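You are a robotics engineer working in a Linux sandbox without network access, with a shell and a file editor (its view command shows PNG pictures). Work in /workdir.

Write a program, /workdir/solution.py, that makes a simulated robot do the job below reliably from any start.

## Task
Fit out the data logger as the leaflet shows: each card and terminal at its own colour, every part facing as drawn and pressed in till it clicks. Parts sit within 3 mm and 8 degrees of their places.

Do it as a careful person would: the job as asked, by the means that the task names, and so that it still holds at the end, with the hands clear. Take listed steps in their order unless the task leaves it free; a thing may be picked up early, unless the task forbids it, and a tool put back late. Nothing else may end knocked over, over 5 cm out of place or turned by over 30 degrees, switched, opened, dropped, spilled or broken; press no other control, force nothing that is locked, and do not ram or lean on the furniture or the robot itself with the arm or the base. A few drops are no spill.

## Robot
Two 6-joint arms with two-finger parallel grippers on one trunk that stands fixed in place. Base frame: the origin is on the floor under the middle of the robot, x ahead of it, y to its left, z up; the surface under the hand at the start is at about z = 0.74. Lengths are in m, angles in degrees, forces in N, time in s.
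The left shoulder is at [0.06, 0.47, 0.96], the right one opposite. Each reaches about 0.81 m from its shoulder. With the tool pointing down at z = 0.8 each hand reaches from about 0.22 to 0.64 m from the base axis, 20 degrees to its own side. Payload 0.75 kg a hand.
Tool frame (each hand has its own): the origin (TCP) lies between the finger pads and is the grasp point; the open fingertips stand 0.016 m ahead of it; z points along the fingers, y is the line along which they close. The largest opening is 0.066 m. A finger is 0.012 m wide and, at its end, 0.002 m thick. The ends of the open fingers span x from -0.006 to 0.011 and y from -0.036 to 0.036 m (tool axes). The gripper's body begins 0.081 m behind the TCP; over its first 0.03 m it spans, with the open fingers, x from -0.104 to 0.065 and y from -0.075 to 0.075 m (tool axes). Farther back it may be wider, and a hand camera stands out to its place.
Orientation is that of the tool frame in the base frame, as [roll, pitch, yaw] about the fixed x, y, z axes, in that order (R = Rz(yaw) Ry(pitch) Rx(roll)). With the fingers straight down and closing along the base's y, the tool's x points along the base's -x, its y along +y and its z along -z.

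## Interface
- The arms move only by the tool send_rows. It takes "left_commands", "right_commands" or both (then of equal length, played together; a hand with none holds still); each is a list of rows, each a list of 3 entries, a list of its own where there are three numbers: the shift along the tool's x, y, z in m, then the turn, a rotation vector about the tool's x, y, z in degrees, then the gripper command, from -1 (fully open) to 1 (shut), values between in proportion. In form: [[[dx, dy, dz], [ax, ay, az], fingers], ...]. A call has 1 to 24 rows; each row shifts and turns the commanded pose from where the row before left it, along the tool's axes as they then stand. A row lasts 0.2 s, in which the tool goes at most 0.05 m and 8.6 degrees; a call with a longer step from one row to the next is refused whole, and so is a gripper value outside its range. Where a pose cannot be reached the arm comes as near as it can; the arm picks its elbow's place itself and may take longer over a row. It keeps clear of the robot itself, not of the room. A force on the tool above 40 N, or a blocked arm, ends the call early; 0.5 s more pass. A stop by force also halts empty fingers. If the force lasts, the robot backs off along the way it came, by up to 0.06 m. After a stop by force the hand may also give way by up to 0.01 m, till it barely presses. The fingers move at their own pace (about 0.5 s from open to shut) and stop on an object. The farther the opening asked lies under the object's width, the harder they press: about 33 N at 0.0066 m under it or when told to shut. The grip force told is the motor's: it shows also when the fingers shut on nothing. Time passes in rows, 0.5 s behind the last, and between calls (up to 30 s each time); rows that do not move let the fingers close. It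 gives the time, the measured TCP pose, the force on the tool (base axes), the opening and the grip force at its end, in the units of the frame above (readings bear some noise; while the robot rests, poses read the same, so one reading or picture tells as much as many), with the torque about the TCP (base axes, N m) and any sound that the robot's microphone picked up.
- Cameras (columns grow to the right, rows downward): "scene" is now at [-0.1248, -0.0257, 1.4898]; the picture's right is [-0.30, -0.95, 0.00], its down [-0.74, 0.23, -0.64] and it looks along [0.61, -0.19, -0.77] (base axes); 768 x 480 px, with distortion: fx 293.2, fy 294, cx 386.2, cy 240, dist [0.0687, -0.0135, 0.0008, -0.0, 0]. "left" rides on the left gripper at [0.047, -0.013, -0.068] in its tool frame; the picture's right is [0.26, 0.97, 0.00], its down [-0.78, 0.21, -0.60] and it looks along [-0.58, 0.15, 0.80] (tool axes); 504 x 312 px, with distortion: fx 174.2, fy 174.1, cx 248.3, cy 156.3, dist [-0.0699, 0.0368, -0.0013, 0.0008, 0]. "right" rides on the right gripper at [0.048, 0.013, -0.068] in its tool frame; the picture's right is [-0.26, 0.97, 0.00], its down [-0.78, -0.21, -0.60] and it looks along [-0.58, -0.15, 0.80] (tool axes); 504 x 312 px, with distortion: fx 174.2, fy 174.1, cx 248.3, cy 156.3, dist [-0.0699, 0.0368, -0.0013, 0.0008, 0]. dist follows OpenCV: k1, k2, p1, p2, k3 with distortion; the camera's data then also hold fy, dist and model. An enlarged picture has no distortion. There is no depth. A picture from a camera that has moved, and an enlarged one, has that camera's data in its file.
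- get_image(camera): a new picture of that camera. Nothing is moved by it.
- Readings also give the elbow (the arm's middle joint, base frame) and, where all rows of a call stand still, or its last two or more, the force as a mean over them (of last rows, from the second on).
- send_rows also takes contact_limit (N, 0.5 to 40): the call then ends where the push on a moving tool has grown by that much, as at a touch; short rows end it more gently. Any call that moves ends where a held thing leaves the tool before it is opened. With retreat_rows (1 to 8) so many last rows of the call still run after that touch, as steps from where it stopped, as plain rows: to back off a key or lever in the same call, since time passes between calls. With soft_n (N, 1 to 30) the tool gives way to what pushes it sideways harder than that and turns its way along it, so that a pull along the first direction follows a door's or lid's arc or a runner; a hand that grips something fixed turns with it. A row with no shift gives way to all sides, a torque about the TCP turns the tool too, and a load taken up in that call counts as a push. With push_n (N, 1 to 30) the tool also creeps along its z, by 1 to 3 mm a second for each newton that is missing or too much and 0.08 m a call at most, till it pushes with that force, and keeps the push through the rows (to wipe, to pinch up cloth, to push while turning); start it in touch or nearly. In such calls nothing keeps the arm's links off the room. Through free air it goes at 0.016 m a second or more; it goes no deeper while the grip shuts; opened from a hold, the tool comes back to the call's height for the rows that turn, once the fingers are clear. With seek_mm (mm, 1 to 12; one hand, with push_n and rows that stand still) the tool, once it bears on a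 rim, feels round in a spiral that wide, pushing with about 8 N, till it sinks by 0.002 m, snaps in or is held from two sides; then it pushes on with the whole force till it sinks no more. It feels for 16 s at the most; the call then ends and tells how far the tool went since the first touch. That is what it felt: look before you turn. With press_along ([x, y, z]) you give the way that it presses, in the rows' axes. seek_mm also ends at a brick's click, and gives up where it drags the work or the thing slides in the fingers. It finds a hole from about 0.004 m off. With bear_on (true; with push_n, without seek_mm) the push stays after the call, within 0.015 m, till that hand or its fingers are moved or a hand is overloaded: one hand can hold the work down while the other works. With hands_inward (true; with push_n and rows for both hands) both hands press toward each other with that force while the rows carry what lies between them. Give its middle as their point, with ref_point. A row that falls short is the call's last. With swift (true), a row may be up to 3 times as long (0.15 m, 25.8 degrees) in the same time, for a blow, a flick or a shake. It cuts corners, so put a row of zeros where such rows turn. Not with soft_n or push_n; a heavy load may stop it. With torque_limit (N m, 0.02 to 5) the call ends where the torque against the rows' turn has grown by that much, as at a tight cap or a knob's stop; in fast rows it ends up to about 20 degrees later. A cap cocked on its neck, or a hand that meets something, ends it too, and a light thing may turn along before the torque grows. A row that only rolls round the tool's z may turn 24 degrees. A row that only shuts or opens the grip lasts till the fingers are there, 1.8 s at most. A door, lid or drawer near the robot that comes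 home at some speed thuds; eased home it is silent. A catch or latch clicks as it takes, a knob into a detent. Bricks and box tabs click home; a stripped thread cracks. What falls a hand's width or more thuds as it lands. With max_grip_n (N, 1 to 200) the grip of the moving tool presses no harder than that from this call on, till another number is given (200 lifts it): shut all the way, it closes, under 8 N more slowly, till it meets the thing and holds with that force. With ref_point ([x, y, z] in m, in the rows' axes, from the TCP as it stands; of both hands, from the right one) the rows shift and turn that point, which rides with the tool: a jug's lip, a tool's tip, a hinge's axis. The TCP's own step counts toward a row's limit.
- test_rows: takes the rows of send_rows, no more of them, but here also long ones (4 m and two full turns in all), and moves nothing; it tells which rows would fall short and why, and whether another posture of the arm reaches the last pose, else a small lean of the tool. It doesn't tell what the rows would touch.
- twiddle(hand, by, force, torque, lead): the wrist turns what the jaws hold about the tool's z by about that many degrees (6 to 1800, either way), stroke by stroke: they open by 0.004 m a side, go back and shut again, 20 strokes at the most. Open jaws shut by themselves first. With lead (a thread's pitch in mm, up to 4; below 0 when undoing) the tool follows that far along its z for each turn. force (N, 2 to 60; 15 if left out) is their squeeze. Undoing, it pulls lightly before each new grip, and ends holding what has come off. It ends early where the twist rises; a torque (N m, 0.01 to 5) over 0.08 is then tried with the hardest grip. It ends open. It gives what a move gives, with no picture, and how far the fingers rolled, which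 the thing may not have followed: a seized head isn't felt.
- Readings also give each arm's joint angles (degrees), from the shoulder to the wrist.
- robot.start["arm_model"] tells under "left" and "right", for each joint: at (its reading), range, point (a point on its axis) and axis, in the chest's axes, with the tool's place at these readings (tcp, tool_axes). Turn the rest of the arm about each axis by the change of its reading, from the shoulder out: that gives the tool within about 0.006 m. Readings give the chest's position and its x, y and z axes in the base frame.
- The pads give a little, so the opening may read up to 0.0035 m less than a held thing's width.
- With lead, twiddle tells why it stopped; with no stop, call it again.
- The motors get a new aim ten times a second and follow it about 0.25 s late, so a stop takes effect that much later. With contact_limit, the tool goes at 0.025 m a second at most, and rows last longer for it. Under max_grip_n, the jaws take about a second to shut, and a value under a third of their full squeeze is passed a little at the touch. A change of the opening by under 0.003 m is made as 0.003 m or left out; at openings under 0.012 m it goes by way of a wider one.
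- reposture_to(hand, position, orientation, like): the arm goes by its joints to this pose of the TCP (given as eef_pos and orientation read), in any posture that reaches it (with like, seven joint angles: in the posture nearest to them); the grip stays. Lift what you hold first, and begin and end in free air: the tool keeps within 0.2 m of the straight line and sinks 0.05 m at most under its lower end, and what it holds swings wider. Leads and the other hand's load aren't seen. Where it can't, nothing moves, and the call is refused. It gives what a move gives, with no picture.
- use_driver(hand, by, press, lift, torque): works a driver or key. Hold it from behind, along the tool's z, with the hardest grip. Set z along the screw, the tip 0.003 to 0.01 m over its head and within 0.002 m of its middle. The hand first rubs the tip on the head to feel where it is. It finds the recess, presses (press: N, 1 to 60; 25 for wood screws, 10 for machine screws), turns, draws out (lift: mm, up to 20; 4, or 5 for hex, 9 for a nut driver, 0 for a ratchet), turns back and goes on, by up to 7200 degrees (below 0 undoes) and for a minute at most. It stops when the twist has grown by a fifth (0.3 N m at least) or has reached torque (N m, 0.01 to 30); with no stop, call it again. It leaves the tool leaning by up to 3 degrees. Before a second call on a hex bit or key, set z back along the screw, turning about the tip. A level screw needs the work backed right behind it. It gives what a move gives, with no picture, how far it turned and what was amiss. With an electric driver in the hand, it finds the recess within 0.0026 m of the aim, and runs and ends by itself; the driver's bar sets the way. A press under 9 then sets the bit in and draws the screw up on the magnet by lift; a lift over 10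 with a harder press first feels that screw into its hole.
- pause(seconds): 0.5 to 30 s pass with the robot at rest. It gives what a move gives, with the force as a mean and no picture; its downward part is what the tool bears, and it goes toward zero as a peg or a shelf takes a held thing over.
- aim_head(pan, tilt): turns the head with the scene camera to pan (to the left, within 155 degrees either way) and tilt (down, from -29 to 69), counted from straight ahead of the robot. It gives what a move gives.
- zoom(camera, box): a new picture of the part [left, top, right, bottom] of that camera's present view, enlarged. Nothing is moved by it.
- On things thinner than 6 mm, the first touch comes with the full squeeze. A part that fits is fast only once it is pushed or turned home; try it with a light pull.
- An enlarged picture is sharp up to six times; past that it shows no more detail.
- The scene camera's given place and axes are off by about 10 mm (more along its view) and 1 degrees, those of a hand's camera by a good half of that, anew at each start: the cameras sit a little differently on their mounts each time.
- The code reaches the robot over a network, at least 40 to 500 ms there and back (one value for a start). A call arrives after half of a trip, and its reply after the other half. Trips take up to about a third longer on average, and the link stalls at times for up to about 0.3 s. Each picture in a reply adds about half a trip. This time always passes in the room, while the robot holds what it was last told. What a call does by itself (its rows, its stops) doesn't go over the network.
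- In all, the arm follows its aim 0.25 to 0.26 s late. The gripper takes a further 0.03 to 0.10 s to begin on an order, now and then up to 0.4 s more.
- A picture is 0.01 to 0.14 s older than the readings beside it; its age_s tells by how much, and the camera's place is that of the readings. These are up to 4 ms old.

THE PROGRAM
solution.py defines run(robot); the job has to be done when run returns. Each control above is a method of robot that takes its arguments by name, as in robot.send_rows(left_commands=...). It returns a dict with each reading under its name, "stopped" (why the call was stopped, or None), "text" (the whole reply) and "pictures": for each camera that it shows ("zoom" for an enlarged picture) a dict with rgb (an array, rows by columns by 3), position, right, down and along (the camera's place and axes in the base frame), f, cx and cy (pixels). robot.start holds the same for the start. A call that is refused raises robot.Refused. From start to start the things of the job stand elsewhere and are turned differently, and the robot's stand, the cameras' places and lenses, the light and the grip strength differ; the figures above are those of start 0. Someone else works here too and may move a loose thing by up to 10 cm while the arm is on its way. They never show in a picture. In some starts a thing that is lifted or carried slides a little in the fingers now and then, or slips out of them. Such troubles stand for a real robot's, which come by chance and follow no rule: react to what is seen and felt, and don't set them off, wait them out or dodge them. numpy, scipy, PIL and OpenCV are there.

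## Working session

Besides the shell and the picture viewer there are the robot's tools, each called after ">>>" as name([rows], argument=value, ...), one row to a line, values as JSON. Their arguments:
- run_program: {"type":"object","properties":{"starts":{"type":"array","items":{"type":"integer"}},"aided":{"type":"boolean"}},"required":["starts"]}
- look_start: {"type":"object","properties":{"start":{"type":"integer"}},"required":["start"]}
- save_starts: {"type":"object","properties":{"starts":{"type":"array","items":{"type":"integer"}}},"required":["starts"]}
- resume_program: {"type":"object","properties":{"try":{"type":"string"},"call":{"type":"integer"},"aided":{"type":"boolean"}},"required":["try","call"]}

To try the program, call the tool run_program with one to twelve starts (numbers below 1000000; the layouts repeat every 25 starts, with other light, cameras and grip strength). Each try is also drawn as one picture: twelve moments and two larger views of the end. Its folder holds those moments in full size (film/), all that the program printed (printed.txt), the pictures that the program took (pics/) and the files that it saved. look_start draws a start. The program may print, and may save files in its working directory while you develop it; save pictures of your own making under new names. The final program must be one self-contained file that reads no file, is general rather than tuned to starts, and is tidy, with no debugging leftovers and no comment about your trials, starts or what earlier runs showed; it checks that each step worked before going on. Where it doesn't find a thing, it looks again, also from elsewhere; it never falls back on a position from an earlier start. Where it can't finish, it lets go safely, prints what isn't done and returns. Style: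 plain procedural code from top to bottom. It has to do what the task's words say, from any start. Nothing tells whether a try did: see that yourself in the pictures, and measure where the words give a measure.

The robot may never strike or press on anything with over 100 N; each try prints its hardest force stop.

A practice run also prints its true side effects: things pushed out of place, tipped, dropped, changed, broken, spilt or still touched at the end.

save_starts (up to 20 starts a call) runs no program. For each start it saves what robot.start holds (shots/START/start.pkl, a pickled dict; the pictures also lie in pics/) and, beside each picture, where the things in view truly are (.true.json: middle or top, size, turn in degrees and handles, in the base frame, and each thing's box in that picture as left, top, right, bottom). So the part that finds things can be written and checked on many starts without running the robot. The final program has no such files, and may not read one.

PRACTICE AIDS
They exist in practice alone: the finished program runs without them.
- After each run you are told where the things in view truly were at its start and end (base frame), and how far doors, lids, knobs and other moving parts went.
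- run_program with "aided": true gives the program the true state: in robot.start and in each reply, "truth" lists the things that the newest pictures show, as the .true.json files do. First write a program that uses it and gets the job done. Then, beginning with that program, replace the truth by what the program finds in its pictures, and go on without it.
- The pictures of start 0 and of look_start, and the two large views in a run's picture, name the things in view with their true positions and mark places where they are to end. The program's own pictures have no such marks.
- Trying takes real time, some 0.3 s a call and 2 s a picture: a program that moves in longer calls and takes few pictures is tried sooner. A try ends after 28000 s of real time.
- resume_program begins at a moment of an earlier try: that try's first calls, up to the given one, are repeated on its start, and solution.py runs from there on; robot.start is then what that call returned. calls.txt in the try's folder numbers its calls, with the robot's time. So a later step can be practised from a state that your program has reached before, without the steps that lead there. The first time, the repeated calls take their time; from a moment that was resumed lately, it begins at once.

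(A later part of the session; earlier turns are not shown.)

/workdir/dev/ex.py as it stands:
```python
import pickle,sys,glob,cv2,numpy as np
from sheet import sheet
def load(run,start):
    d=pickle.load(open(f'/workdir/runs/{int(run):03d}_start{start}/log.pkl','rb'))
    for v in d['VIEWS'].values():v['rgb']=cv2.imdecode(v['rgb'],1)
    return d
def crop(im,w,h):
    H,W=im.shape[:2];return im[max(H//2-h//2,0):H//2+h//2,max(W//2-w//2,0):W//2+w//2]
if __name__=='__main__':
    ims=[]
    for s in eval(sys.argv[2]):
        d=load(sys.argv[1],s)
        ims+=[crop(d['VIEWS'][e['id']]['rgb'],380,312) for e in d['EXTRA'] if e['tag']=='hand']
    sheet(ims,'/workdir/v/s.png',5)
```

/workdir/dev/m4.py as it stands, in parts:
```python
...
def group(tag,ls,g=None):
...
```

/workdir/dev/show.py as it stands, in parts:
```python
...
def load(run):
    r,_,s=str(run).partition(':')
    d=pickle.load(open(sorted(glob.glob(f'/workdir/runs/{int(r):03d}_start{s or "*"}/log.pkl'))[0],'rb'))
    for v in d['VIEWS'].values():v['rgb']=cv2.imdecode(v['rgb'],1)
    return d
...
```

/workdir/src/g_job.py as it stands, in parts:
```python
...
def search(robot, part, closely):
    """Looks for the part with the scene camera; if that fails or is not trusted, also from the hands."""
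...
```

```bash
cd /workdir/src; cat f_plan.py dbg.py
```

```text
# ---------------------------------------------------------------- planning

CELL = 2.0
CORNER = np.array([0.0, -900.0])
SLICES = np.array([16, 12, 8, 4, 0, -5, -10, -16, -23, -30, -37, -45, -52])
FINGER = np.array([(np.interp(z, [-52, -43, -35, 16], x), np.interp(z, [-52, -35, 16], y), z) for z in SLICES
                   for x in ([-28, -25, -20, -2.3], [2.6] * 4, [32, 28, 20, 7.5]) for y in ([6, 5, 0], [25, 24, 1.8])])
SKEWS = [(0, 0), *product((-28, -15, 15, 28), [0]), *product([0], (-20, -10, 10, 20)), *product((-15, 15), (-14, 14))]
BODY = np.array([(x, y, z) for x in (-24, 0, 24) for y in range(-75, 76, 15) for z in (-81, -111)]
                + [(x, y, z) for x in (-55, -80, -104) for y in (-24, 0, 24) for z in (-100, -135)]
                + [(x, y, z) for x, z in ((42, -74), (54, -66), (65, -84), (45, -110)) for y in (-20, 0, 20)], float)


def height_maps(but=None, grow=(3, 9, 35)):
    """How high things stand round each place: for the fingers, for the gripper's body and for the arm."""
    chassis = WORLD['chassis']
    clutter = [box(-110, 400, -900, -385, 0, 150), box(-110, 400, 480, 900, 0, 150), box(195, 400, -900, 900, 0, 280)]
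    shapes = moved(standing_shapes(but) + clutter, chassis) + loose_shapes(but) + [box(0, 205, -900, 900, 0, 858)]
    heights = np.full((900, 480), TABLE, np.float32)
    for s in sorted(shapes, key=lambda s: s['corners'][:, 2].max()):
        outline = cv2.convexHull(((s['corners'][:, :2] - CORNER) / CELL * 16).astype(np.int32))
        cv2.fillConvexPoly(heights, outline, float(s['corners'][:, 2].max()), shift=4)
    return [cv2.dilate(heights, cv2.getStructuringElement(cv2.MORPH_ELLIPSE, (n, n))) for n in grow]


def above(heights, P):
    cells = ((P[..., :2] - CORNER) / CELL + 0.5).astype(int)
    return P[..., 2] - heights[cells[..., 1].clip(0, 899), cells[..., 0].clip(0, 479)]


def room(maps, hand, q, opening):
    """How far the fingers, and how far the rest of the arm, are above what lies under them, for many postures."""
    tools = tool_at(hand, q)
    P = apply(tools, np.r_[FINGER, FINGER * [1, -1, 1]])
    P += np.repeat([0.5, -0.5], len(FINGER))[:, None] * (tools[:, :3, 1] * np.reshape(opening, (-1, 1)))[:, None]
    links = np.concatenate([apply(frames(hand, q)[3], [(0, 0, 0), (0, 0, -70), (0, 0, -140)]),
                            apply(tools, [(0, 0, -150)])], 1)
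    body = np.minimum(above(maps[1], apply(tools, BODY)).min(1), above(maps[2], links).min(1) - 35)
    return above(maps[0], P).min(1), body


def strain(maps, hand, tools, openings, rise=25.0):
    """How awkward each tool pose is for the arm, coming straight down to it from rise above; inf where it won't do."""
    cost = np.full(len(tools), np.inf)
    index = np.flatnonzero(tools[:, 2, 2] < -0.3)
    q, high = joints_for(hand, tools[index]), joints_for(hand, shift(z=rise) @ tools[index])
    good = (np.minimum(q, high) > LOW + [6, 6, 18, 8, 13, 8]) & (np.maximum(q, high) < HIGH - [8, 3, 8, 8, 8, 8])
    good = (good & (np.abs(q - high) < 60)).all(1)
    index, q = index[good], q[good]
    if len(index):
        openings = np.broadcast_to(openings, len(tools))[index]
        fingers, body = room(maps, hand, q, openings)
        fingers = np.minimum(fingers, room(maps, hand, q, np.maximum(openings - 10, 0))[0])
        lean = np.degrees(np.arccos(-tools[index, 2, 2].clip(-1, 1)))
        excess = np.array([lean / 50, (lean - 52) / 7, (q[:, 1] - 60) / 6, (62 - q[:, 2]) / 20, (30 - q[:, 4]) / 20,
                           (15 - body) / 12, (4 - fingers) / 5])
        cost[index] = np.where((fingers > 0.4) & (body > 3), (excess.clip(0) ** 2).sum(0), np.inf)
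    return cost


def skewed(tools, skew):
    """The tool poses turned about their fingertips: by one angle round the plumb line and by another out of level."""
    turns = Rotation.from_rotvec([0, 0, skew[0]] + skew[1] * np.cross(tools[..., :3, 1], [0, 0, 1]), degrees=True)
    tips = apply(tools, TIP)
    return pose(turns.as_matrix(), tips - turns.apply(tips) + [0, 0, abs(skew[1]) / 12]) @ tools


def spare_for(skew):
    """By how much the fingers open wider than the part."""
    return 12 + abs(skew[0]) / 2 + abs(skew[1]) / 6


def grip_costs(part, maps, T, spare, skew=(0, 0)):
    """For each hand and each grip, the cost of holding the part at T with the fingers opening by spare."""
    level = np.flatnonzero(np.abs(part['grips'][:, :3, 1] @ T[2, :3]) < 0.4)
    costs = np.full((2, len(part['grips'])), np.inf)
    for k, hand in enumerate(SIDE):
        if len(level):
            tools = skewed(T @ part['grips'][level], skew)
            costs[k, level] = strain(maps, hand, tools, np.minimum(part['widths'][level] + spare, 66))
    return (costs + part['costs'] / 2 + abs(skew[0]) / 6 + abs(skew[1]) / 5).ravel()


def occupant(place, part):
    """The part, be it this one or another, that stands where this one would be at the place; or None."""
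    return next((other for other in PARTS if other['T'] is not None
                 and norm(middle_of(other) - middle_of(part, place)) < 21), None)


def resting_places(part, maps):
    """Poses in which the part may be set down on the way, and what each adds to the cost."""
    places, is_card = [], part['name'] in SLOTS
    if is_card:
        places = [(T, 0) for T in WORLD['chassis'] @ CARD_PLACES if occupant(T, part) is None]
    for x, y in ((320, 0), (330, 60), (330, -60), (340, -150), (340, -250), (340, 150)):
        for rest in part['rests'][:1 if part['name'] == 'card retainer' else 3]:
            for T in shift(x, y, TABLE) @ spin(2, np.arange(0, 360, 30)) @ rest:
                P = apply(T, part['corners'])
                if (P[:, 2] - above(maps[2], P) < TABLE + 1).all():
                    places.append((T, 8 * is_card))
    return places


def plan(part, shunned=()):
    """The first move of the best way home for the part: hand, grip, its skew and where to.

    A skewed grip reaches farther, since the closing fingers turn the part, but it is too unsure to go home with."""
    maps = height_maps(part)
    places = list(WORLD['chassis'] @ np.array(part['homes']))
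    homes = len(places)
    skews = SKEWS[:1] if part['lodged'] else SKEWS
    start = np.array([grip_costs(part, maps, part['T'], spare_for(skew), skew) for skew in skews])
    for hand, grip in shunned:
        alike = np.abs(part['grips'] - part['grips'][grip])[:, :3, :3].max((1, 2)) < 0.3
        start[:, list(SIDE).index(hand) * len(alike) + np.flatnonzero(alike)] += 2
    onward = 1.5 * np.array([grip_costs(part, maps, T, 6) for T in places])
    if (occupant(places[0], part) or part) is not part:
        return None
    if (start[0] + onward).min() > 7:
        stops = resting_places(part, maps)
        places += [T for T, _ in stops]
        costs = np.array([grip_costs(part, maps, T, 12) + extra / 2 for T, extra in stops]).reshape(-1, start.shape[1])
        left = np.full(len(costs), np.inf)
        for _ in range(3):
            left = 5 + (costs + np.r_[onward, costs + left[:, None]].min(0)).min(1)
        onward = np.r_[onward, costs + left[:, None]]
    total = onward + np.r_[[start[0]] * homes, np.tile(start.min(0), (len(places) - homes, 1))]
    place, choice = np.unravel_index(total.argmin(), total.shape)
    skew = skews[start[:, choice].argmin() if place >= homes else 0]
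    print('  plan', part['name'], total.min().round(1), start[:, choice].min().round(1), skew, 'home' if place < homes else places[place][:3, 3].round())  #D
    if np.isinf(total.min()):
        return None
    side, grip = divmod(choice, len(part['grips']))
    print('   ', list(SIDE)[side], 'tips', apply(part['grips'][grip], TIP).round(), 'closing', part['grips'][grip][:3, 1].round(), 'along', (part['T'] @ part['grips'][grip])[:3, 2].round(2), (places[place] @ part['grips'][grip])[:3, 2].round(2), 'x up', (part['T'] @ part['grips'][grip])[2, 0].round(2))  #D
    return list(SIDE)[side], grip, skew, places[place]


def shortfall(maps, hand, route):
    """By how much the arm and what it holds come too near to things at worst, on a route of joint angles."""
    arm = ARMS[hand]
    q = np.concatenate([route[:1]] + [between(hand, a, b, 8) for a, b in zip(route, route[1:])])
    clear = np.minimum(*room(maps, hand, q, arm['width']))
    if arm['held']:
        clear = np.minimum(clear, above(maps[1], apply(tool_at(hand, q) @ arm['hold'], arm['held']['corners'])).min(1))
    way = np.r_[0, np.cumsum(norm(np.diff(tool_at(hand, q)[:, :3, 3], axis=0), axis=1))]
    wanted = np.minimum(35, np.minimum(clear[0] + way / 3, clear[-1] + (way[-1] - way) / 3) - 4)
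    return max((wanted - clear).max(), 0)


def route_to(hand, goal, least):
    """Joint angles that lead to the goal by way of two lifted postures; None if there is no room for any."""
    start, maps, routes = ARMS[hand]['q'], height_maps(ARMS[hand]['held']), []
    lifts = [(lift, bend * lift) for lift in (0, 5, 11, 20, 32) if lift >= least for bend in (0, 0.7)[:1 + (lift > 5)]]
    for pair in sorted(product(lifts, lifts), key=lambda pair: np.sum(np.multiply(pair, [1, 0.2]))):
        route = np.array([start, start, goal, goal])
        share = np.clip((route[1:3, 1] + 32) / (np.array(pair)[:, 0] + 1e-6), 0, 1)
        route[1:3, 1:3] += share[:, None] * pair * [-1, 1]
        routes.append((shortfall(maps, hand, route), route))
        if routes[-1][0] < 1:
            break
    short, route = min(routes, key=first_of)
    print('  travel', hand, goal.round(), 'lift', (route[1:3, 1:3] - route[[0, 3], 1:3]).round().ravel(), 'short', round(short, 1))  #D
    if short < 25:
        return [q for a, b in zip(route, route[1:])
                for q in np.linspace(a, b, int(np.ceil((np.abs(b - a) / [45, 45, 45, 90, 90, 120]).max())) + 1)[1:]]


def travel(robot, hand, T):
    """Takes the tool to T over whatever stands in the way, by a higher route if one is refused. Tells if it is there."""
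    goal = joints_for(hand, T)
    if ((goal > LOW) & (goal < HIGH + 4)).all():
        anchor(robot, hand)
        for least in (0, 11, 20):
            route = route_to(hand, goal, least)
            if route is not None and all(jump(robot, hand, q) for q in route):
                return True
            if route is None or ARMS[hand]['adrift']:
                break
    return False


def park(robot, hand):
    """Takes the arm out of the other's way and out of the scene camera's view."""
    for _ in range(3):
        if travel(robot, hand, shift(310, 480 * SIDE[hand], 1030) @ leaning(0, 0)):
            return
        glide(robot, hand, 50)


def vantage(robot, point, facings, distance=1.0):
    """Takes a hand's camera to where it sees the point, from along one of the facings if it can. Gives the hand."""
    tools = np.concatenate([leaning(np.arange(0, 360, 15), lean, flip) for lean in (0, 20, 40) for flip in (0, 180)])
    tools = shift(*point) @ tools @ shift(46 * distance, 0, -70 * distance)
    maps, options = height_maps(), []
    for hand, arm in ARMS.items():
        sight = unit((tools @ arm['mount'])[:, :3, 3] - point)
        costs = strain(maps, hand, shift(z=-20) @ tools, 66) + np.abs(joints_for(hand, tools)[:, 5]) / 150
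        costs += 20 * np.maximum(0.6 - (sight @ np.transpose(facings)).max(1), 0)
        options.append((costs.min(), hand, tools[costs.argmin()]))
    cost, hand, T = min(options, key=lambda option: option[0])
    return hand if np.isfinite(cost) and travel(robot, hand, T) else None




# ---- dev hooks
import pickle, time, sys, base64
np.set_printoptions(precision=2, suppress=True, linewidth=200)
LOG = []
VERBOSE = True
VIEWS = {}
CALLS = [0]
MARKS = {}
RESUME = None
_locate = locate
_make_view = make_view
def make_view(camera, picture, T, cover=()):
    v = _make_view(camera, picture, T, cover); v['id'] = len(VIEWS); VIEWS[v['id']] = {k: picture[k] for k in ('rgb', 'f', 'cx', 'cy')}
    VIEWS[v['id']].update(rgb=cv2.imencode('.jpg', v['rgb'], [cv2.IMWRITE_JPEG_QUALITY, 93, cv2.IMWRITE_JPEG_SAMPLING_FACTOR, cv2.IMWRITE_JPEG_SAMPLING_FACTOR_444])[1], camera=camera, T=T, call=CALLS[0], width=ARMS.get(camera, {}).get('width'), mount=ARMS.get(camera, {}).get('mount'))
    return v
def locate(shapes, T, views, spread, pivot, *a, **k):
    r = _locate(shapes, T, views, spread, pivot, *a, **k)
    f = sys._getframe(1)
    while f.f_code.co_name.startswith('<'): f = f.f_back
    LOG.append(dict(by=f.f_code.co_name, T=T, spread=spread, pivot=pivot, r=r, args=a, part=(f.f_locals.get('part') or {}).get('name'),
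                    views=[dict(id=v['id'], T=v['T'], uv0=edge_points(shapes, T, v, 4)[1].astype(np.float32), uv=edge_points(shapes, r['T'], v, 3)[1].astype(np.float32)) for v in views]))
    if f.f_code.co_name != 'confirm' or LOG[-2]['by'] != 'confirm': print(' [%d]' % (len(LOG) - 1), end='')
    return r
CAP = 2400
class Capped(Exception): pass
class Counted:
    def __init__(s, robot): s.robot, s.start, s.Refused = robot, robot.start, robot.Refused
    def __getattr__(s, name):
        def call(**k):
            CALLS[0] += 1
            if CALLS[0] > CAP: raise Capped()
            return getattr(s.robot, name)(**k)
        return call
def trace(tag, hand, T, points):
    arm = ARMS[hand]
    print('    ' + tag, np.round(gap_to(hand, T, points), 1), (apply(tool_now(hand), points) - apply(T, points)).mean(0).round(1), turn_of(tool_now(hand) @ inv(T)).round(1), arm['force'], (solve_joints(hand, arm['aim']) - arm['q']).round(1))
def checkpoint():
    lenses = {c: dict({k: v for k, v in l.items() if k != 'rgb'}, shape=l['rgb'].shape) for c, l in LENSES.items()}
    MARKS[CALLS[0]] = pickle.dumps((ARMS, WORLD, GREYS, lenses, [{k: p[k] for k in ('T', 'lodged', 'done', 'votes', 'margin', 'rival') if k in p} for p in PARTS]))
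    print('-- call', CALLS[0], 'cpu', round(time.process_time()))
if 'wake' in globals():
    _wake = wake
    def wake(robot):
        if RESUME is None:
            return _wake(robot)
        CALLS[0] = RESUME[0]
        arms, world, greys, lenses, parts = pickle.loads(base64.b64decode(RESUME[1]))
        ARMS.update(arms); WORLD.update(world); GREYS.update(greys)
        LENSES.update({c: dict(l, rgb=np.zeros(l['shape'], np.uint8)) for c, l in lenses.items()})
        for p, q in zip(PARTS, parts): p.update(q)
        return True
_run = run
def run(robot):
    t = time.process_time()
    try:
        _run(Counted(robot))
    except Capped:
        print('CAPPED')
    except Exception:
        import traceback; print('CRASH', traceback.format_exc())
    finally:
        pickle.dump(dict(LOG=LOG, VIEWS=VIEWS, MARKS=MARKS, EXTRA=globals().get('EXTRA'), WORLD=WORLD, GREYS=GREYS), open('log.pkl', 'wb'))
        print(' ' * 2500 + '.')
        print('cpu', round(time.process_time() - t), 'pictures', len(VIEWS), 'calls', CALLS[0], 'not done', [p['name'] for p in PARTS if not p['done']])
```

```bash
cd /workdir/src; cat g_job.py
```

```text
# ---------------------------------------------------------------- the job

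def wake(robot):
    """Clears the view, gauges the cameras and the arms, and finds everything. Tells whether that worked."""
    note_reply(robot.start)
    LENSES.update(robot.start['pictures'])
    for hand, arm in ARMS.items():
        arm['told'] = inv(arm['read']) @ camera_pose(robot.start['pictures'][hand])
    for hand, s in SIDE.items():
        for heading in (0, -60, 60):
            jump(robot, hand, joints_for(hand, shift(310, 480 * s, 1030) @ leaning(0, 0, heading)))
            if find_mount(robot, hand):
                break
    if not find_chassis(robot):
        return False
    views = wide_views(robot)
    for part in sorted(PARTS, key=lambda part: -norm(TINTS[part['name']])):
        find(robot, part, views)
    for hand, s in SIDE.items():
        for y in (100, 160, 40):
            travel(robot, hand, shift(500, y * s, 940) @ leaning(-20 * s, 45, 180))
            if take_bearings(robot, hand, apply(WORLD['chassis'], (0, 50 * s, 20))):
                break
        else:
            return False
        park(robot, hand)
    return True


def search(robot, part, closely):
    """Looks for the part with the scene camera; if that fails or is not trusted, also from the hands."""
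    track_chassis(robot)
    if find(robot, part) and not closely:
        return True
    seen = part['T']
    spots = [(60, -100, 0), (60, 100, 0), (-60, 0, 0), (-60, -260, 0), (-60, 260, 0), (-220, -120, 0), (-220, 120, 0)]
    for point in ([] if seen is None else [middle_of(part)]) + list(apply(WORLD['chassis'], spots)):
        hand = vantage(robot, point, [(0, 0, 1)], 3.0)
        if hand is not None:
            take_bearings(robot, hand, point, part)
            found = find(robot, part, [hand_view(robot, hand, point, 1.7)])
            park(robot, hand)
            if found:
                return True
    part['T'] = seen
    return seen is not None


def inspect(robot, part):
    """Looks at the part from other sides till it is plain which way it faces. Tells whether it is still there."""
    for _ in range(4):
        if part['margin'] > 6:
            break
        best, rival = part['T'], part['rival']
        same_top = best[:3, 2] @ rival[:3, 2] > 0.7
        hand = vantage(robot, middle_of(part), [-T[:3, 0] if same_top else T[:3, 2] for T in (best, rival)])
        if hand is None:
            break
        seen = see_loose(robot, hand, part)
        park(robot, hand)
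        if seen is None:
            return False
    return True


def holding(hand):
    arm = ARMS[hand]
    return arm['held'] is not None and arm['width'] > arm['held_width'] - 3


def pick(robot, hand, part, grip, skew):
    """Takes the part and lifts it clear. Tells whether that worked."""
    arm, G, width = ARMS[hand], part['grips'][grip], part['widths'][grip]
    planned, opening = part['T'], width + spare_for(skew) + 1
    set_fingers(robot, hand, opening)
    if not travel(robot, hand, shift(z=40) @ skewed(planned @ G, skew)):
        return False
    T = see_loose(robot, hand, part)
    if T is None or apart(T, planned) > 12:
        return False
    tool = skewed(T @ G, skew)
    sink(robot, hand, shift(z=16) @ tool, [TIP], 9)
    left = sink(robot, hand, tool, [TIP], 4)
    print('  at grip', (apply(tool_now(hand), TIP) - apply(tool, TIP)).round(1), turn_of(tool_now(hand) @ inv(tool)).round(1))  #D
    if left > 4 or not -4 < set_fingers(robot, hand, 0) - width < 2 + norm(skew) / 5:
        print('  width', arm['width'])  #D
        set_fingers(robot, hand, opening)
        glide(robot, hand, 40)
        return False
    print('  gripped', round(arm['width'], 1), 'of', width)  #D
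    miss = inv(tool_now(hand)) @ tool
    hold = shift(*apply(miss, TIP) * [1, 0, 1]) @ spin(1, turn_of(miss)[1]) @ shift(*-TIP) @ inv(G)
    arm.update(held=part, held_width=min(arm['width'], width), hold=hold)
    if part['lodged'] and not slide(robot, hand, part['depth'] + 3, 12, PADS, 0.7):
        return False
    glide(robot, hand, 15 if part['lodged'] else 30)
    part.update(T=None, lodged=False)
    return holding(hand)


def aim_for(hand, place, height=0.0):
    """The tool's pose that puts the held part that high over the place; and the part's foot, in the tool's frame."""
    hold, corners = ARMS[hand]['hold'], ARMS[hand]['held']['corners']
    heights = apply(place, corners)[:, 2]
    return shift(z=height) @ place @ inv(hold), apply(hold, corners[heights < heights.min() + 6])


def check_hold(robot, hand, place):
    """Looks at the held part and its place. Gives how far aside of it the part's foot is, and its corners' heights."""
    take_bearings(robot, hand, place[:3, 3], ARMS[hand]['held'])
    see_held(robot, hand)
    T, foot = aim_for(hand, place)
    print('  misfit', np.round(gap_to(hand, T, foot), 1), turn_of(tool_now(hand) @ ARMS[hand]['hold'] @ inv(place)).round(1))  #D
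    return gap_to(hand, T, foot)[0], (apply(tool_now(hand), foot) - apply(T, foot))[:, 2]


def set_down(robot, hand, place):
    """Stands the held part on the table. Tells whether it bears on it."""
    check_hold(robot, hand, place)
    sink(robot, hand, *aim_for(hand, place, 12), 8)
    left = sink(robot, hand, *aim_for(hand, place, -14), 2.5)
    print('  down', np.round(gap_to(hand, *aim_for(hand, place)), 1), ARMS[hand]['force'])  #D
    relax(robot, hand)
    return left < 26


def slant_to(part, T, point):
    """How far aside a push from the point must go for each mm down, to aim at the part's catch and set it upright."""
    way = apply(T, part['catch']) - point
    tilt = T[:2, 2] * np.sign(T[2, 2])
    return np.clip(way[:2] / -way[2] - 6 * tilt, -0.6, 0.6) * (part['name'] in SLOTS)


def insert(robot, hand, place, home):
    """Leads the held part into the place, and presses it in if that is its home. Tells whether it stands in it."""
    arm, part = ARMS[hand], ARMS[hand]['held']
    rim, clicks, presses = part['depth'] if home else 21, WORLD['clicks'], 0
    for _ in range(16):
        if not holding(hand) or WORLD['clicks'] > clicks:
            break
        off, heights = check_hold(robot, hand, place)
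        if heights.min() > rim + 13 or heights.min() > rim + 5 and off > 4:
            sink(robot, hand, *aim_for(hand, place, rim + 9), 7)
        elif heights.min() > rim + 2:
            sink(robot, hand, *aim_for(hand, place, rim + 2), 2.5)
            feel(robot, hand, *aim_for(hand, place, 0.6 * rim))
        elif off > 3.5 or heights.max() > 0.85 * rim:
            relax(robot, hand)
            if not slide(robot, hand, max(rim + 4 - heights.min(), 2), 12, PADS, 0.7):
                return True
            glide(robot, hand, 15)
        else:
            high = sink(robot, hand, *aim_for(hand, place @ spin(1, 0.5 * (part['name'] in SLOTS))), 2.5)
            print('  sunk to', np.round(gap_to(hand, *aim_for(hand, place)), 1), arm['force'])  #D
            pads = apply(tool_now(hand), PADS)
            if not home or WORLD['clicks'] > clicks or norm((apply(place, part['catch']) - pads)[:2]) > 38:
                relax(robot, hand)
                return True
            slide(robot, hand, -high - 8, 22 + 4 * presses, PADS, 0.4, slant_to(part, place, pads))
            presses += 1
            if WORLD['clicks'] > clicks or presses > 2 or not slide(robot, hand, 9, 12, PADS, 0.7):
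                return True
    return WORLD['clicks'] > clicks


def put(robot, hand, place):
    """Takes the held part to the place, to stay there. Tells whether it rests there."""
    part = ARMS[hand]['held']
    seat = seat_of(part, place)
    if not holding(hand) or not travel(robot, hand, aim_for(hand, place, 28 + part['depth'] * (seat is not None))[0]):
        return False
    if seat is None:
        return set_down(robot, hand, place)
    return insert(robot, hand, seat, is_home(part, seat))


def let_go(robot, hand):
    """Opens the fingers a little and takes them up and off the part."""
    arm, part = ARMS[hand], ARMS[hand]['held']
    part.update(T=None, votes=[])
    if holding(hand):
        T = tool_now(hand) @ arm['hold']
        part.update(T=T, lodged=seat_of(part, T) is not None, votes=[(T, min(part['margin'], 8))])
    arm['held'] = None
    set_fingers(robot, hand, arm['width'] + 10)
    glide(robot, hand, 35)


def move(robot, part, shunned):
    """Takes the part one move nearer to its home. Tells whether there is a way."""
    step = plan(part, shunned)
    if step is None:
        return False
    hand, grip, skew, place = step
    origin = part['T']
    if not pick(robot, hand, part, grip, skew):
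        shunned.append((hand, grip))
    elif not put(robot, hand, place) and holding(hand):
        shunned.append((hand, grip))
        if not put(robot, hand, origin):
            sink(robot, hand, shift(z=-190) @ tool_now(hand), [TIP], 4)
            relax(robot, hand)
    if ARMS[hand]['held']:
        let_go(robot, hand)
    park(robot, hand)
    return True


def press_home(robot, part):
    """Presses on a part that stands in its home with the tips of the shut fingers."""
    clicks, home = WORLD['clicks'], WORLD['chassis'] @ part['homes'][0]
    tools = np.concatenate([leaning(np.arange(0, 360, 15), lean, flip) for lean in range(0, 61, 10) for flip in (0, 180)])
    tips = np.where(tools[:, 2, :1] < 0, [7.5, 0, 16], [-2.3, 0, 16])
    for point in apply(home, part['presses']):
        tools[:, :3, 3] = point - np.einsum('nij,nj->ni', tools[:, :3, :3], tips)
        costs = np.array([strain(height_maps(), hand, shift(z=12) @ tools, 0) for hand in SIDE])
        side, k = np.unravel_index(costs.argmin(), costs.shape)
        hand = list(SIDE)[side]
        set_fingers(robot, hand, 0)
        if np.isfinite(costs.min()) and travel(robot, hand, shift(z=part['depth'] + 20) @ tools[k]):
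            take_bearings(robot, hand, point, part)
            sink(robot, hand, shift(z=10) @ tools[k], [tips[k]], 6)
            high = sink(robot, hand, shift(z=-3) @ tools[k], [tips[k]], 2.5)
            print('  touched', hand, (apply(tool_now(hand), tips[k]) - point).round(1), tools[k][:3, 2].round(2))  #D
            if WORLD['clicks'] == clicks:
                slide(robot, hand, -high - 4, 30, tips[k], 0.25, slant_to(part, part['T'], point))
            glide(robot, hand, 30)
        park(robot, hand)
        if WORLD['clicks'] > clicks:
            return


def is_home(part, seat):
    return seat is not None and norm(WORLD['chassis'] @ np.array(part['homes']) - seat, axis=(1, 2)).min() < 1


def at_home(part):
    """Whether the part stands in its home, fully or part way."""
    return part['T'] is not None and is_home(part, seat_of(part, part['T']))


def fit_part(robot, part):
    """Takes the part home, by as many moves as that needs, and notes whether it has clicked in."""
    clicks, shunned, presses, misses = WORLD['clicks'], [], 0, 0
    for _ in range(10):
        checkpoint()  #D
        if not search(robot, part, misses > 1):
            return
        before = middle_of(part)
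        if at_home(part) and presses < 2:
            presses += 1
            press_home(robot, part)
        elif inspect(robot, part):
            presses = 0
            if not move(robot, part, shunned):
                return
        if at_home(part) and WORLD['clicks'] > clicks:
            part.update(T=seat_of(part, part['T']), done=True)
            return
        misses = misses + 1 if part['T'] is not None and norm(middle_of(part) - before) < 3 and not presses else 0


def run(robot):
    ready = wake(robot)
    for step in (PARTS[:4], PARTS[4:5], PARTS[5:6], PARTS[6:]):
        for part in step * 2:
            if ready and not part['done']:
                print('==', part['name'])  #D
                fit_part(robot, part)
        ready = all(part['done'] for part in step)
    for hand in SIDE:
        set_fingers(robot, hand, 66)
    left = [part['name'] for part in PARTS if not part['done']]
    print('Not done: ' + ', '.join(left) if left else 'All parts have clicked into their places.')
```

View /workdir/start0/pics/000_scene.png

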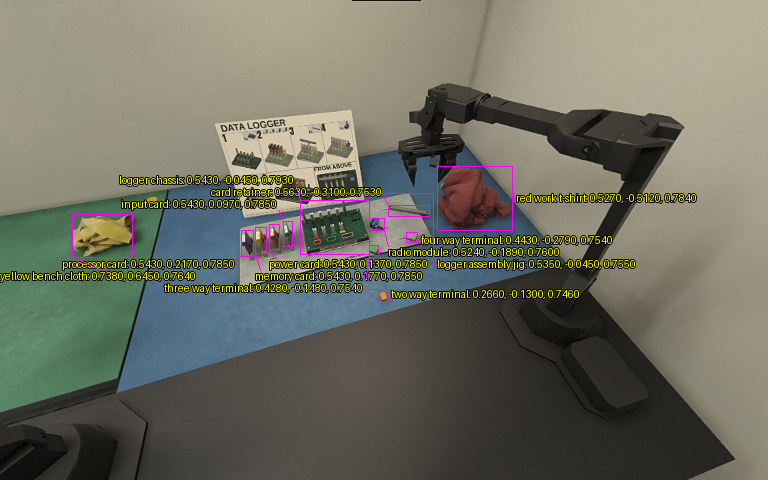

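```bash
cd /workdir; ls; ls runs | tail -20; ls dev; python3 dev/st.py 26 | cut -c1-220
```

```text
dev
old
pics
runs
shots
solution.py
src
start0
v
020_start7
020_start8
021_start0
022_start0
022_start1
022_start7
023_start1
023_start7
024_start1
024_start7
025_start0
025_start1
025_start3
025_start7
026_start1
026_start2
026_start3
026_start5
026_start7
026_start8
base0.py
c1.py
c2.py
c3.py
dv.py
e1.py
e2.py
e3.py
e4.py
e5.py
e6.py
ex.py
ex2.py
ex3.py
ex4.py
ex5.py
f0.pkl
f1.py
f2.py
f3.py
fc.py
fz.py
g0.pkl
geo.py
groups.pkl
hp.py
kin.py
kin0.py
lib.py
lib0.py
m1.py
m2.py
m3.py
m4.pkl
m4.py
m5.py
m6.py
mk.sh
ov.py
p1.py
p2.py
pr.sh
qs.py
r1.py
s1.py
s2.py
s2_0.pkl
s2_1.pkl
s3.py
sheet.py
show.py
st.py
tri0.py
undef.py
x1.py
x2.py
x3.py
x4.py
x5.py
x6.py
x7.py
xb.py
z.py
026_start1
   memory ca home                   l [-8 0 62] [0.81 0. -0.59] up0.81           looks 3 ups 0 calls 89 SNAP
   input car home                   l [-18 0 62] [0.67 0. -0.74] up0.67          looks 3 ups 0 calls 83 SNAP
   processor home                   l [-18 0 62] [0.59 0. -0.81] up0.59          looks 3 ups 0 calls 85 SNAP
   power car home                   l [-18 0 62] [0.41 0. -0.91] up0.41          looks 12 ups 3 calls 208 SNAP
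   card reta (0, 20) [320 0 740]    r [0 20 5] [0. 0.1 -0.99] up0.1              looks 1 ups 0 calls 41 
   card reta home                   l [0 -54 5] [0. -0.74 -0.67] up-0.73         looks 11 ups 3 calls 163 
   card reta                                                                     looks 0 ups 0 calls 29 tip SNAP
   radio mod (0, -10) [314 10 752]  r [0 0 12] [-0.15 0.27 -0.95] up0.31         looks 1 ups 0 calls 43 jig
   radio mod home                   r [0 0 13] [-0.01 0.74 -0.67] up-0.68        looks 9 ups 2 calls 121 SNAP
   two way t [330 -60 740]          r [0 0 14] [0. 0.74 -0.67] up0.66            looks 1 ups 0 calls 48 
   two way t home                   l [0 0 14] [0.31 0. -0.95] up0.34            looks 17 ups 5 calls 299 
   two way t home                   l [0 0 14] [0.21 0. -0.98] up-0.22           looks 3 ups 0 calls 57 SNAP
   three way [330 -60 740]          r [0 0 14] [0. 0.74 -0.67] up0.67            looks 1 ups 0 calls 46 
   three way home                   l [0 0 14] [0.41 0. -0.91] up0.41            looks 17 ups 3 calls 254 
   three way home                   l [0 0 14] [0.41 0. -0.91] up-0.42           looks 3 ups 0 calls 57 SNAP
   four way  [330 -60 740]          r [0 0 14] [-0.4 0.7 -0.59] up0.58           looks 1 ups 0 calls 45 
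   four way  home                   r [0 0 14] [0.41 0. -0.91] up0.42            looks 3 ups 0 calls 55 SNAP
026_start2
   memory ca home                   l [-8 0 62] [0.81 0.01 -0.59] up0.81         looks 19 ups 6 calls 246 
   memory ca home                   l [-18 0 62] [0.74 0.01 -0.67] up-0.86       looks 3 ups 0 calls 72 SNAP
   input car home                   l [-18 0 62] [0.74 0.01 -0.67] up0.75        looks 11 ups 3 calls 164 SNAP
   processor home                   l [-18 0 62] [0.67 0.01 -0.74] up0.67        looks 19 ups 5 calls 293 jig
   processor home                   l [-18 0 62] [0.67 0.01 -0.74] up-0.81       looks 7 ups 3 calls 155 
   processor                                                                     looks 0 ups 0 calls 27 jig tip SNAP
   power car home                   l [-8 0 62] [0.59 0.01 -0.81] up0.59         looks 19 ups 5 calls 275 
   power car home                   l [-8 0 62] [0.59 0.01 -0.81] up-0.73        looks 16 ups 5 calls 298 STOP
   power car home                   l [-18 0 62] [0.5 0. -0.87] up-0.66          looks 17 ups 0 calls 74 
   power car                                                                     looks 0 ups 0 calls 32 tip SNAP
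   card reta [320 0 740]            r [0 -20 5] [0. 0.31 -0.95] up0.31           looks 1 ups 0 calls 43 
   card reta home                   l [0 40 5] [0.01 -0.81 -0.59] up-0.81        looks 6 ups 1 calls 96 SNAP
   radio mod [310 6 752]            l [0 0 12] [0. -0. -1.] up0.0                looks 1 ups 0 calls 42 
   radio mod home                   r [0 0 13] [-0.01 0.74 -0.67] up-0.67        looks 6 ups 1 calls 99 SNAP
   two way t [320 0 740]            r [0 0 14] [0. 0.74 -0.67] up0.66            looks 1 ups 0 calls 35 
   two way t home                   l [0 0 14] [0.31 0. -0.95] up0.3             looks 0 ups 0 calls 9 
   two way t home                   l [0 0 14] [0.31 0. -0.95] up-0.3            looks 3 ups 0 calls 74 SNAP
   three way (-15, 0) [330 -60 740] r [0 0 14] [0. 0.81 -0.59] up0.57            looks 1 ups 0 calls 53 
   three way home                   l [0 0 14] [0.5 0. -0.87] up0.51             looks 17 ups 6 calls 252 ref
   three way home                   l [0 0 14] [0.5 0. -0.87] up-0.52            looks 1 ups 0 calls 32 jig
026_start3
   memory ca [564 15 776]           l [-1 0 62] [0.74 0. -0.67] up0.74           looks 3 ups 0 calls 81 
   memory ca home                   r [-8 0 62] [0.74 0. -0.67] up0.76           looks 11 ups 3 calls 196 SNAP
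   input car [564 15 776]           l [-1 0 62] [0.74 0. -0.67] up0.75           looks 3 ups 0 calls 77 
   input car home                   r [-18 0 62] [0.74 0. -0.67] up0.74          looks 3 ups 0 calls 78 SNAP
   processor home                   l [-18 0 62] [0.74 0. -0.67] up0.74          looks 3 ups 0 calls 77 SNAP
   power car home                   l [-8 0 62] [0.67 0. -0.74] up0.67           looks 5 ups 1 calls 122 jig SNAP
   card reta [340 -250 740]         r [0 0 5] [-0. -0.1 -0.99] up-0.1            looks 1 ups 0 calls 52 
   card reta home                   r [0 -54 5] [-0. 0.74 -0.67] up-0.74         looks 16 ups 8 calls 180 STOP
   card reta home                                                                looks 0 ups 0 calls 26 
   card reta home                                                                looks 0 ups 0 calls 26 
026_start5
   memory ca [562 -1 776]           l [-1 0 62] [0.81 0.01 -0.59] up0.8          looks 3 ups 0 calls 84 
   memory ca home                   r [-1 0 62] [0.67 0.01 -0.74] up0.69         looks 6 ups 1 calls 142 SNAP
   input car home                   l [-12 0 66] [0.01 -0.81 -0.59] up0.8        looks 3 ups 0 calls 86 SNAP
   processor home                   l [-18 0 62] [0.74 0.01 -0.67] up0.74        looks 3 ups 0 calls 74 SNAP
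   power car home                   l [-18 0 62] [0.74 0.01 -0.67] up0.74        looks 8 ups 2 calls 137 SNAP
   card reta home                                                                looks 0 ups 0 calls 2 
   card reta home                                                                looks 0 ups 0 calls 4 
026_start7
   memory ca [556 -29 776]          l [-8 0 62] [0.81 0. -0.59] up0.8            looks 3 ups 0 calls 74 
   memory ca home                   r [-1 0 62] [0.59 0. -0.81] up0.61           looks 3 ups 0 calls 81 SNAP
   input car home                   r [-18 0 62] [0.81 0. -0.59] up0.81          looks 3 ups 0 calls 95 SNAP
   processor [536 51 748]           l [-1 0 62] [0.5 0. -0.87] up0.5             looks 3 ups 0 calls 73 
   processor home                   r [-18 0 62] [0.81 0. -0.59] up0.81          looks 3 ups 0 calls 90 SNAP
   power car home                   l [-18 0 62] [0.81 0. -0.59] up0.81          looks 3 ups 0 calls 76 SNAP
   card reta home                   r [0 -40 5] [-0. 0.5 -0.87] up0.5            looks 1 ups 0 calls 56 ref ref ref
   card reta home                   r [0 -40 5] [-0. 0.59 -0.81] up-0.59         looks 3 ups 0 calls 53 
   card reta                                                                     looks 0 ups 0 calls 28 tip SNAP
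   radio mod home                   r [0 0 12] [-0. 0.59 -0.81] up-0.81          looks 3 ups 0 calls 53 SNAP
   two way t [346 -260 746]         r [0 0 14] [-0. 0. -1.] up0.02               looks 1 ups 0 calls 41 
   two way t [330 -60 740]          r [0 0 14] [0. 0.74 -0.67] up0.68            looks 1 ups 0 calls 42 
   two way t home                   r [0 0 14] [0.31 0. -0.95] up0.33            looks 10 ups 2 calls 149 SNAP
   three way [330 -60 740]          r [0 0 14] [-0.33 0.58 -0.74] up0.73         looks 0 ups 0 calls 23 WIDTH
   three way [320 0 740]            r [0 0 14] [-0.33 0.58 -0.74] up0.73         looks 1 ups 0 calls 43 
   three way home                   r [0 0 14] [0.1 0. -0.99] up0.11             looks 17 ups 6 calls 266 
   three way home                   r [0 0 14] [0.21 0. -0.98] up-0.21           looks 3 ups 0 calls 58 SNAP
   four way  [320 0 740]            r [0 0 14] [0. 0.87 -0.5] up0.1              looks 1 ups 0 calls 43 
   four way  home                   r [0 0 14] [0. 0. -1.] up0.01                looks 17 ups 3 calls 201 
   four way  home                   r [0 0 14] [0. 0. -1.] up0.0                 looks 7 ups 2 calls 134 
   four way                                                                      looks 0 ups 0 calls 30 tip SNAP
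026_start8
   memory ca [570 1 776]            l [-8 0 62] [0.74 0.01 -0.67] up0.74         looks 3 ups 0 calls 73 
   memory ca home                   r [-1 0 62] [0.67 0.01 -0.74] up0.7          looks 3 ups 0 calls 88 SNAP
   input car [570 1 776]            l [-8 0 62] [0.74 0.01 -0.67] up0.75         looks 3 ups 0 calls 75 
   input car home                   r [-18 0 62] [0.67 0.01 -0.74] up0.67        looks 3 ups 0 calls 83 SNAP
   processor home                   l [-18 0 62] [0.74 0.01 -0.67] up0.75        looks 3 ups 0 calls 86 SNAP
   power car home                   l [-18 0 62] [0.67 0.01 -0.74] up0.67        looks 3 ups 0 calls 76 SNAP
   card reta home                   r [0 -54 5] [-0.01 0.59 -0.81] up-0.59       looks 3 ups 0 calls 66 
   card reta                                                                     looks 0 ups 0 calls 80 tip tip tip
   card reta                                                                     looks 0 ups 0 calls 78 tip tip tip
   card reta home                                                                looks 0 ups 0 calls 25 
   card reta [320 0 740]            r [0 -20 5] [0. 0.31 -0.95] up-0.28          looks 0 ups 0 calls 18 
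   card reta home                                                                looks 0 ups 0 calls 27 /workdir/dev/st.py:13: DeprecationWarning: 'count' is passed as positional argument
  if 'plan ' in l: cur['to']=re.sub(r'.*?\(','(',l,1).replace('(0, 0) ','').replace('.','')
```

```bash
cd /workdir; cat > dev/ld.py <<'E'
import re,glob,sys,numpy as np
np.set_printoptions(precision=2,suppress=True,linewidth=200)
rows=[]
for f in sorted(glob.glob('runs/%03d_*/printed.txt'%int(sys.argv[1]))):
    hand=None
    for l in open(f):
        m=re.search(r'travel (\w+) \[([^\]]*)\]',l)
        if m: hand=m.group(1); q=[float(x) for x in m.group(2).split()]
        if l.strip().startswith('sink'):
            g=[[float(x) for x in s.split()] for s in re.findall(r'\[([^\]]*)\]',l)]
            if g[0][1]>8 and abs(g[3][2])<3.5: rows.append([hand=='left']+q+g[4]+g[3])
R=np.array(rows); print(len(R))
for h in (0,1):
    r=R[R[:,0]==h]
    print('left' if h else 'right',len(r)); print(np.percentile(r[:,7:13],[2,16,50,84,98],axis=0))
    for lo,hi in ((20,50),(50,65),(65,85),(85,110),(110,170)):
        s=r[(r[:,3]>=lo)&(r[:,3]<hi)]
        if len(s): print('  elbow',lo,hi,len(s),np.median(s[:,7:13],0),s[:,7:13].std(0))
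E
python3 dev/ld.py 26; cat dev/p1.py; cat dev/p2.py
```

```text
465
right 244
[[-0.3  -1.   -1.01 -0.61 -0.7  -0.6 ]
 [-0.2  -0.6  -0.7  -0.3  -0.3  -0.3 ]
 [ 0.   -0.4  -0.4   0.    0.   -0.  ]
 [ 0.1  -0.2  -0.1   0.3   0.3   0.3 ]
 [ 0.3  -0.1   0.2   0.7   0.5   0.6 ]]
  elbow 20 50 30 [ 0.   -0.4  -0.45 -0.25 -0.1   0.1 ] [0.14 0.23 0.37 0.25 0.27 0.25]
  elbow 50 65 83 [ 0.  -0.4 -0.5  0.   0.   0. ] [0.15 0.17 0.28 0.21 0.26 0.23]
  elbow 65 85 44 [-0.1  -0.5  -0.4   0.2  -0.15 -0.1 ] [0.14 0.41 0.36 0.28 0.31 0.23]
  elbow 85 110 43 [ 0.1 -0.3 -0.3  0.1  0.   0. ] [0.14 0.12 0.21 0.3  0.25 0.28]
  elbow 110 170 44 [ 0.  -0.2 -0.2  0.   0.2  0.1] [0.16 0.09 0.28 0.44 0.28 0.41]
left 221
[[-0.2  -1.14 -1.1  -0.7  -0.66 -0.6 ]
 [-0.18 -0.5  -0.7  -0.4  -0.3  -0.3 ]
 [ 0.   -0.4  -0.5  -0.1   0.    0.  ]
 [ 0.1  -0.2  -0.3   0.2   0.2   0.3 ]
 [ 0.26 -0.1   0.1   0.7   0.5   0.66]]
  elbow 20 50 24 [-0.1  -0.6  -0.45 -0.2  -0.1   0.  ] [0.16 0.33 0.36 0.16 0.31 0.22]
  elbow 50 65 58 [ 0.   -0.4  -0.65  0.    0.    0.  ] [0.13 0.28 0.33 0.22 0.29 0.24]
  elbow 65 85 40 [ 0.   -0.4  -0.5   0.   -0.15  0.1 ] [0.24 0.25 0.17 0.33 0.25 0.3 ]
  elbow 85 110 65 [ 0.  -0.3 -0.6 -0.1  0.   0. ] [0.13 0.11 0.18 0.28 0.23 0.31]
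  elbow 110 170 34 [-0.05 -0.2  -0.4  -0.2   0.    0.  ] [0.12 0.1  0.25 0.44 0.24 0.42]
from s2 import *
R={}
for k in (0,1):R.update(pickle.load(open(f's2_{k}.pkl','rb')))
C0=None
for r,s in [x for x in SETS if x[1] in eval(sys.argv[1])]:
    C=WORLD['chassis']=load(r,s)['WORLD']['chassis']
    ARMS['left']['error'][6:]=ARMS['right']['error'][6:]=C[:3,3]-[543,{0:-45,3:-45,5:-45,8:-45,7:-95}.get(s,5),748]
    for p,y in zip(PARTS[:4],(222,142,262,182)):p.update(T=C@shift(y=y),lodged=True)
    for p in PARTS[4:]:p.update(T=R[s,p['name']][0],lodged=False)
    print('start',s,C[:3,3])
    for p in PARTS:
        out=[]
        for k in range(5):
            t=time.time();m=plan(p)
            if m is None: out.append('NONE');break
            hand,g,sk,place=m; home=norm(C@np.array(p['homes'])-place,axis=(1,2)).min()<1
            a,b=skewed(p['T']@p['grips'][g],sk),place@p['grips'][g]
            out.append(f"{hand[0]} w{p['widths'][g]:.0f} sk{sk} sh {joints_for(hand,a)[1]:.0f}>{joints_for(hand,b)[1]:.0f} lean {np.degrees(np.arccos(-a[2,2])):.0f}>{np.degrees(np.arccos(-b[2,2])):.0f} el {joints_for(hand,a)[2]:.0f}>{joints_for(hand,b)[2]:.0f} {time.time()-t:.0f}s")
            p['T']=place;p['lodged']=seat_of(p,place) is not None
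            if home:break
        p.update(T=C@p['homes'][0],lodged=True)
        print('  ',p['name'][:9],' | '.join(out),flush=True)
from s2 import *
R={}
for k in (0,1):R.update(pickle.load(open(f's2_{k}.pkl','rb')))
r,s=20,3
C=WORLD['chassis']=load(r,s)['WORLD']['chassis']
ARMS['left']['error'][6:]=ARMS['right']['error'][6:]=C[:3,3]-[543,-45,748]
for p,y in zip(PARTS[:4],(222,142,262,182)):p.update(T=C@shift(y=y),lodged=True)
for p in PARTS[4:]:p.update(T=R[s,p['name']][0],lodged=False)
radio=PARTS[5]
print(radio['T'].round(2), middle_of(radio))
for stage in range(3):
    if stage==1:
        for p in PARTS[:4]: p.update(T=C@p['homes'][0],lodged=True)
    if stage==2: PARTS[4].update(T=C@PARTS[4]['homes'][0],lodged=True)
    maps=height_maps(radio)
    print('stage',stage)
    for sk in SKEWS:
        c=grip_costs(radio,maps,radio['T'],spare_for(sk),sk)
        if np.isfinite(c.min()):
            side,g=divmod(c.argmin(),len(radio['grips']));hand=list(SIDE)[side]
            a=skewed(radio['T']@radio['grips'][g],sk)
            print('  ',sk,c.min().round(1),hand,radio['widths'][g],joints_for(hand,a).round(),np.degrees(np.arccos(-a[2,2])).round(),np.isfinite(c).sum())
    plan(radio)
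```

```bash
cd /workdir; python3 - <<'E'
import json,glob
for s in range(12):
    f=glob.glob(f'shots/{s}/pics/*scene*.true.json')[0]
    t=json.load(open(f))
    t=t if isinstance(t,list) else t.get('things',t)
    if s==0: print(t[0] if isinstance(t,list) else list(t.items())[0])
    out=[]
    for o in t:
        n=o['name']
        if any(k in n for k in('retainer','radio','terminal','chassis')):
            p=o.get('middle') or o.get('top')
            out.append('%s(%d,%d,%d)'%(n.split()[0][:5] if 'card' not in n else 'ret',*[round(1000*x) for x in p]))
    print(s,' '.join(out))
E
```

```text
{'name': 'power card', 'centre': [0.543, 0.137, 0.785], 'size': [0.014, 0.07, 0.074], 'yaw': -90.0, 'tilt': 0, 'foot_top_z': [0.748, 0.822], 'box': [269, 224, 279, 249]}Traceback (most recent call last):
  File "<stdin>", line 12, in <module>
TypeError: 'NoneType' object is not iterable
```

```bash
cd /workdir; cat > dev/lay.py <<'E'
import json,glob,sys
for s in eval(sys.argv[1]):
    f=glob.glob(f'/workdir/shots/{s}/pics/*scene*.true.json')[0]
    t=json.load(open(f))
    t=t if isinstance(t,list) else t.get('things',t)
    out=[]
    for o in t:
        n=o['name']
        if any(k in n for k in('retainer','radio','terminal','chassis')):
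            p=o.get('centre')
            out.append('%s(%d,%d,%d|%d t%d)'%(n.split()[0][:5] if 'card' not in n else 'ret',*[round(1000*x) for x in p],o['yaw'],o['tilt']) if 'chassis' not in n else 'yc %d'%round(1000*p[1]))
    print(s,' '.join(out))
E
python3 dev/lay.py "range(12)"; cat dev/s2.py | head -40
```

```text
0 ret(563,-310,753|-121 t0) radio(524,-189,760|52 t90) two(266,-130,746|-87 t90) three(428,-148,754|142 t90) four(443,-279,754|50 t90) yc -45
1 ret(652,-186,753|-77 t0) radio(645,-318,752|-79 t90) two(435,-209,754|-17 t90) three(455,-64,754|-84 t90) four(438,-272,754|99 t90) yc 5
2 ret(643,-235,753|178 t0) radio(435,116,760|-34 t90) two(456,-119,754|-101 t90) three(421,-92,754|76 t90) four(458,-236,754|-73 t90) yc 5
3 ret(597,-302,753|-153 t0) radio(683,-72,764|4 t0) two(453,-251,754|16 t90) three(423,-215,754|-102 t90) four(430,-334,754|-45 t90) yc -45
4 ret(595,-227,753|-38 t0) radio(392,98,764|160 t0) two(448,-211,754|-112 t90) three(418,-129,754|56 t90) four(431,-265,754|-175 t90) yc 5
5 ret(666,-269,750|100 t16) radio(520,-282,760|178 t90) two(398,-217,747|-39 t90) three(436,-146,754|179 t90) four(340,-211,746|88 t90) yc -45
6 ret(632,-267,753|-12 t0) radio(416,94,760|-81 t90) two(456,-129,754|-94 t90) three(427,-78,754|66 t90) four(511,-242,754|18 t90) yc 5
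7 ret(535,-362,753|88 t0) radio(565,-238,760|56 t90) two(449,-347,754|19 t90) three(505,-264,754|-70 t90) four(404,-391,751|68 t73) yc -95
8 ret(585,-195,753|164 t0) radio(670,-278,752|45 t90) two(515,-291,754|-13 t90) three(365,-165,746|-106 t90) four(398,-309,750|-21 t94) yc -45
9 ret(603,-265,753|104 t0) radio(513,-186,760|-43 t90) two(367,-264,746|80 t90) three(431,-152,754|144 t90) four(456,-275,754|-22 t90) yc 5
10 ret(528,-284,753|-102 t0) radio(436,91,760|88 t90) two(427,-245,754|66 t90) three(501,-124,754|-64 t90) four(467,-282,754|-23 t90) yc 5
11 ret(552,-238,753|-26 t0) radio(409,118,760|142 t90) two(457,-128,754|-122 t90) three(421,-43,754|119 t90) four(405,-241,751|-177 t91) yc 5
from ex import *
from lib import *
import time
np.set_printoptions(precision=2,suppress=True,linewidth=200)
def setup(r,s):
    d=load(r,s);C=WORLD['chassis']=d['WORLD']['chassis']
    for p in PARTS:p.update(T=None,votes=[],margin=99)
    for p,y in zip(PARTS[:4],(222,142,262,182)):p.update(T=C@shift(y=y),lodged=True)
    cover=moved(standing_shapes()[1:],C)
    for e in d['EXTRA']: e['view']=make_view('scene',d['VIEWS'][e['id']],e['T'],cover+e['cover'])
    vs=[e['view'] for e in d['EXTRA'][:2]]
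    g=np.mgrid[-110:100:10,-290:-120:10,0:1].reshape(3,-1).T
    GREYS['scene']=np.median(sample(tint_of(vs[0]['rgb']),project(vs[0],apply(C,g))[None])[0],0)
    return d,vs
SETS=[(20,0),(19,1),(20,2),(20,3),(20,4),(19,5),(20,6),(20,7),(20,8),(20,10)]
if __name__=='__main__':
  R={}
  for r,s in SETS[int(sys.argv[1])::2]:
    d,vs=setup(r,s);e=d['EXTRA'][0]
    for part in [PARTS[k] for k in (5,6,7,4,8)]:
        t=e['truth'][part['name']];p=apply(e['D'],np.array(t['centre'])*1000)
        t0=time.time();size=np.ptp(part['corners'],axis=0).max()
        period = 180 if len(part['twins']) > 1 or len(part['homes']) > 1 else 360
        lies=np.concatenate([spin(2, np.arange(0, period, min(12, 400 / size))) @ rest for rest in part['rests']])
        out=sorted(scan(part,vs[0],lies),key=lambda o:-o[0])
        dist=np.array([norm(apply(T,part['middle'])-p) for m,T in out]);m=np.array([o[0] for o in out])
        bad=np.flatnonzero(dist>25)
        close=[x['view'] for x in d['EXTRA'] if x['tag']=='scene' and x['name']==part['name']][0]
        _,uv,normal=edge_points(moved(standing_shapes(part),WORLD['chassis']),np.eye(4),dict(close,cover=[]),1.5);close['known']=cKDTree(np.c_[uv,2*doubled(normal)])
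        tried=[];res=[];t1=time.time()-t0
        for mm,T in out[:60]:
            if len(tried)<4 and norm(middle_of(part,T)-p)<25 and all(apart(T,U)>25 for U in tried):
                tried.append(T);res.append(confirm(part,T,close))
        false=[];tried=[]
        for mm,T in out:
            if len(tried)<4 and 40<norm(middle_of(part,T)-p) and inside(close,project(close,apply(T,part['corners']))).all() and all(norm(T[:3,3]-U[:3,3])>15 for U in tried):
                tried.append(T);false.append(confirm(part,T,close)[0])
        sc,T=max(res,key=lambda r:r[0]);T=rested(part,T,close['T'][:3,3]);T=part['T']=weigh_twins(part,T,close)
        if part is PARTS[5]:
            im=close['rgb'].copy();u,v=project(close,middle_of(part,T)).astype(int);im=cv2.resize(im[v-60:v+60,u-70:u+70],None,fx=3,fy=3,interpolation=cv2.INTER_CUBIC)
```

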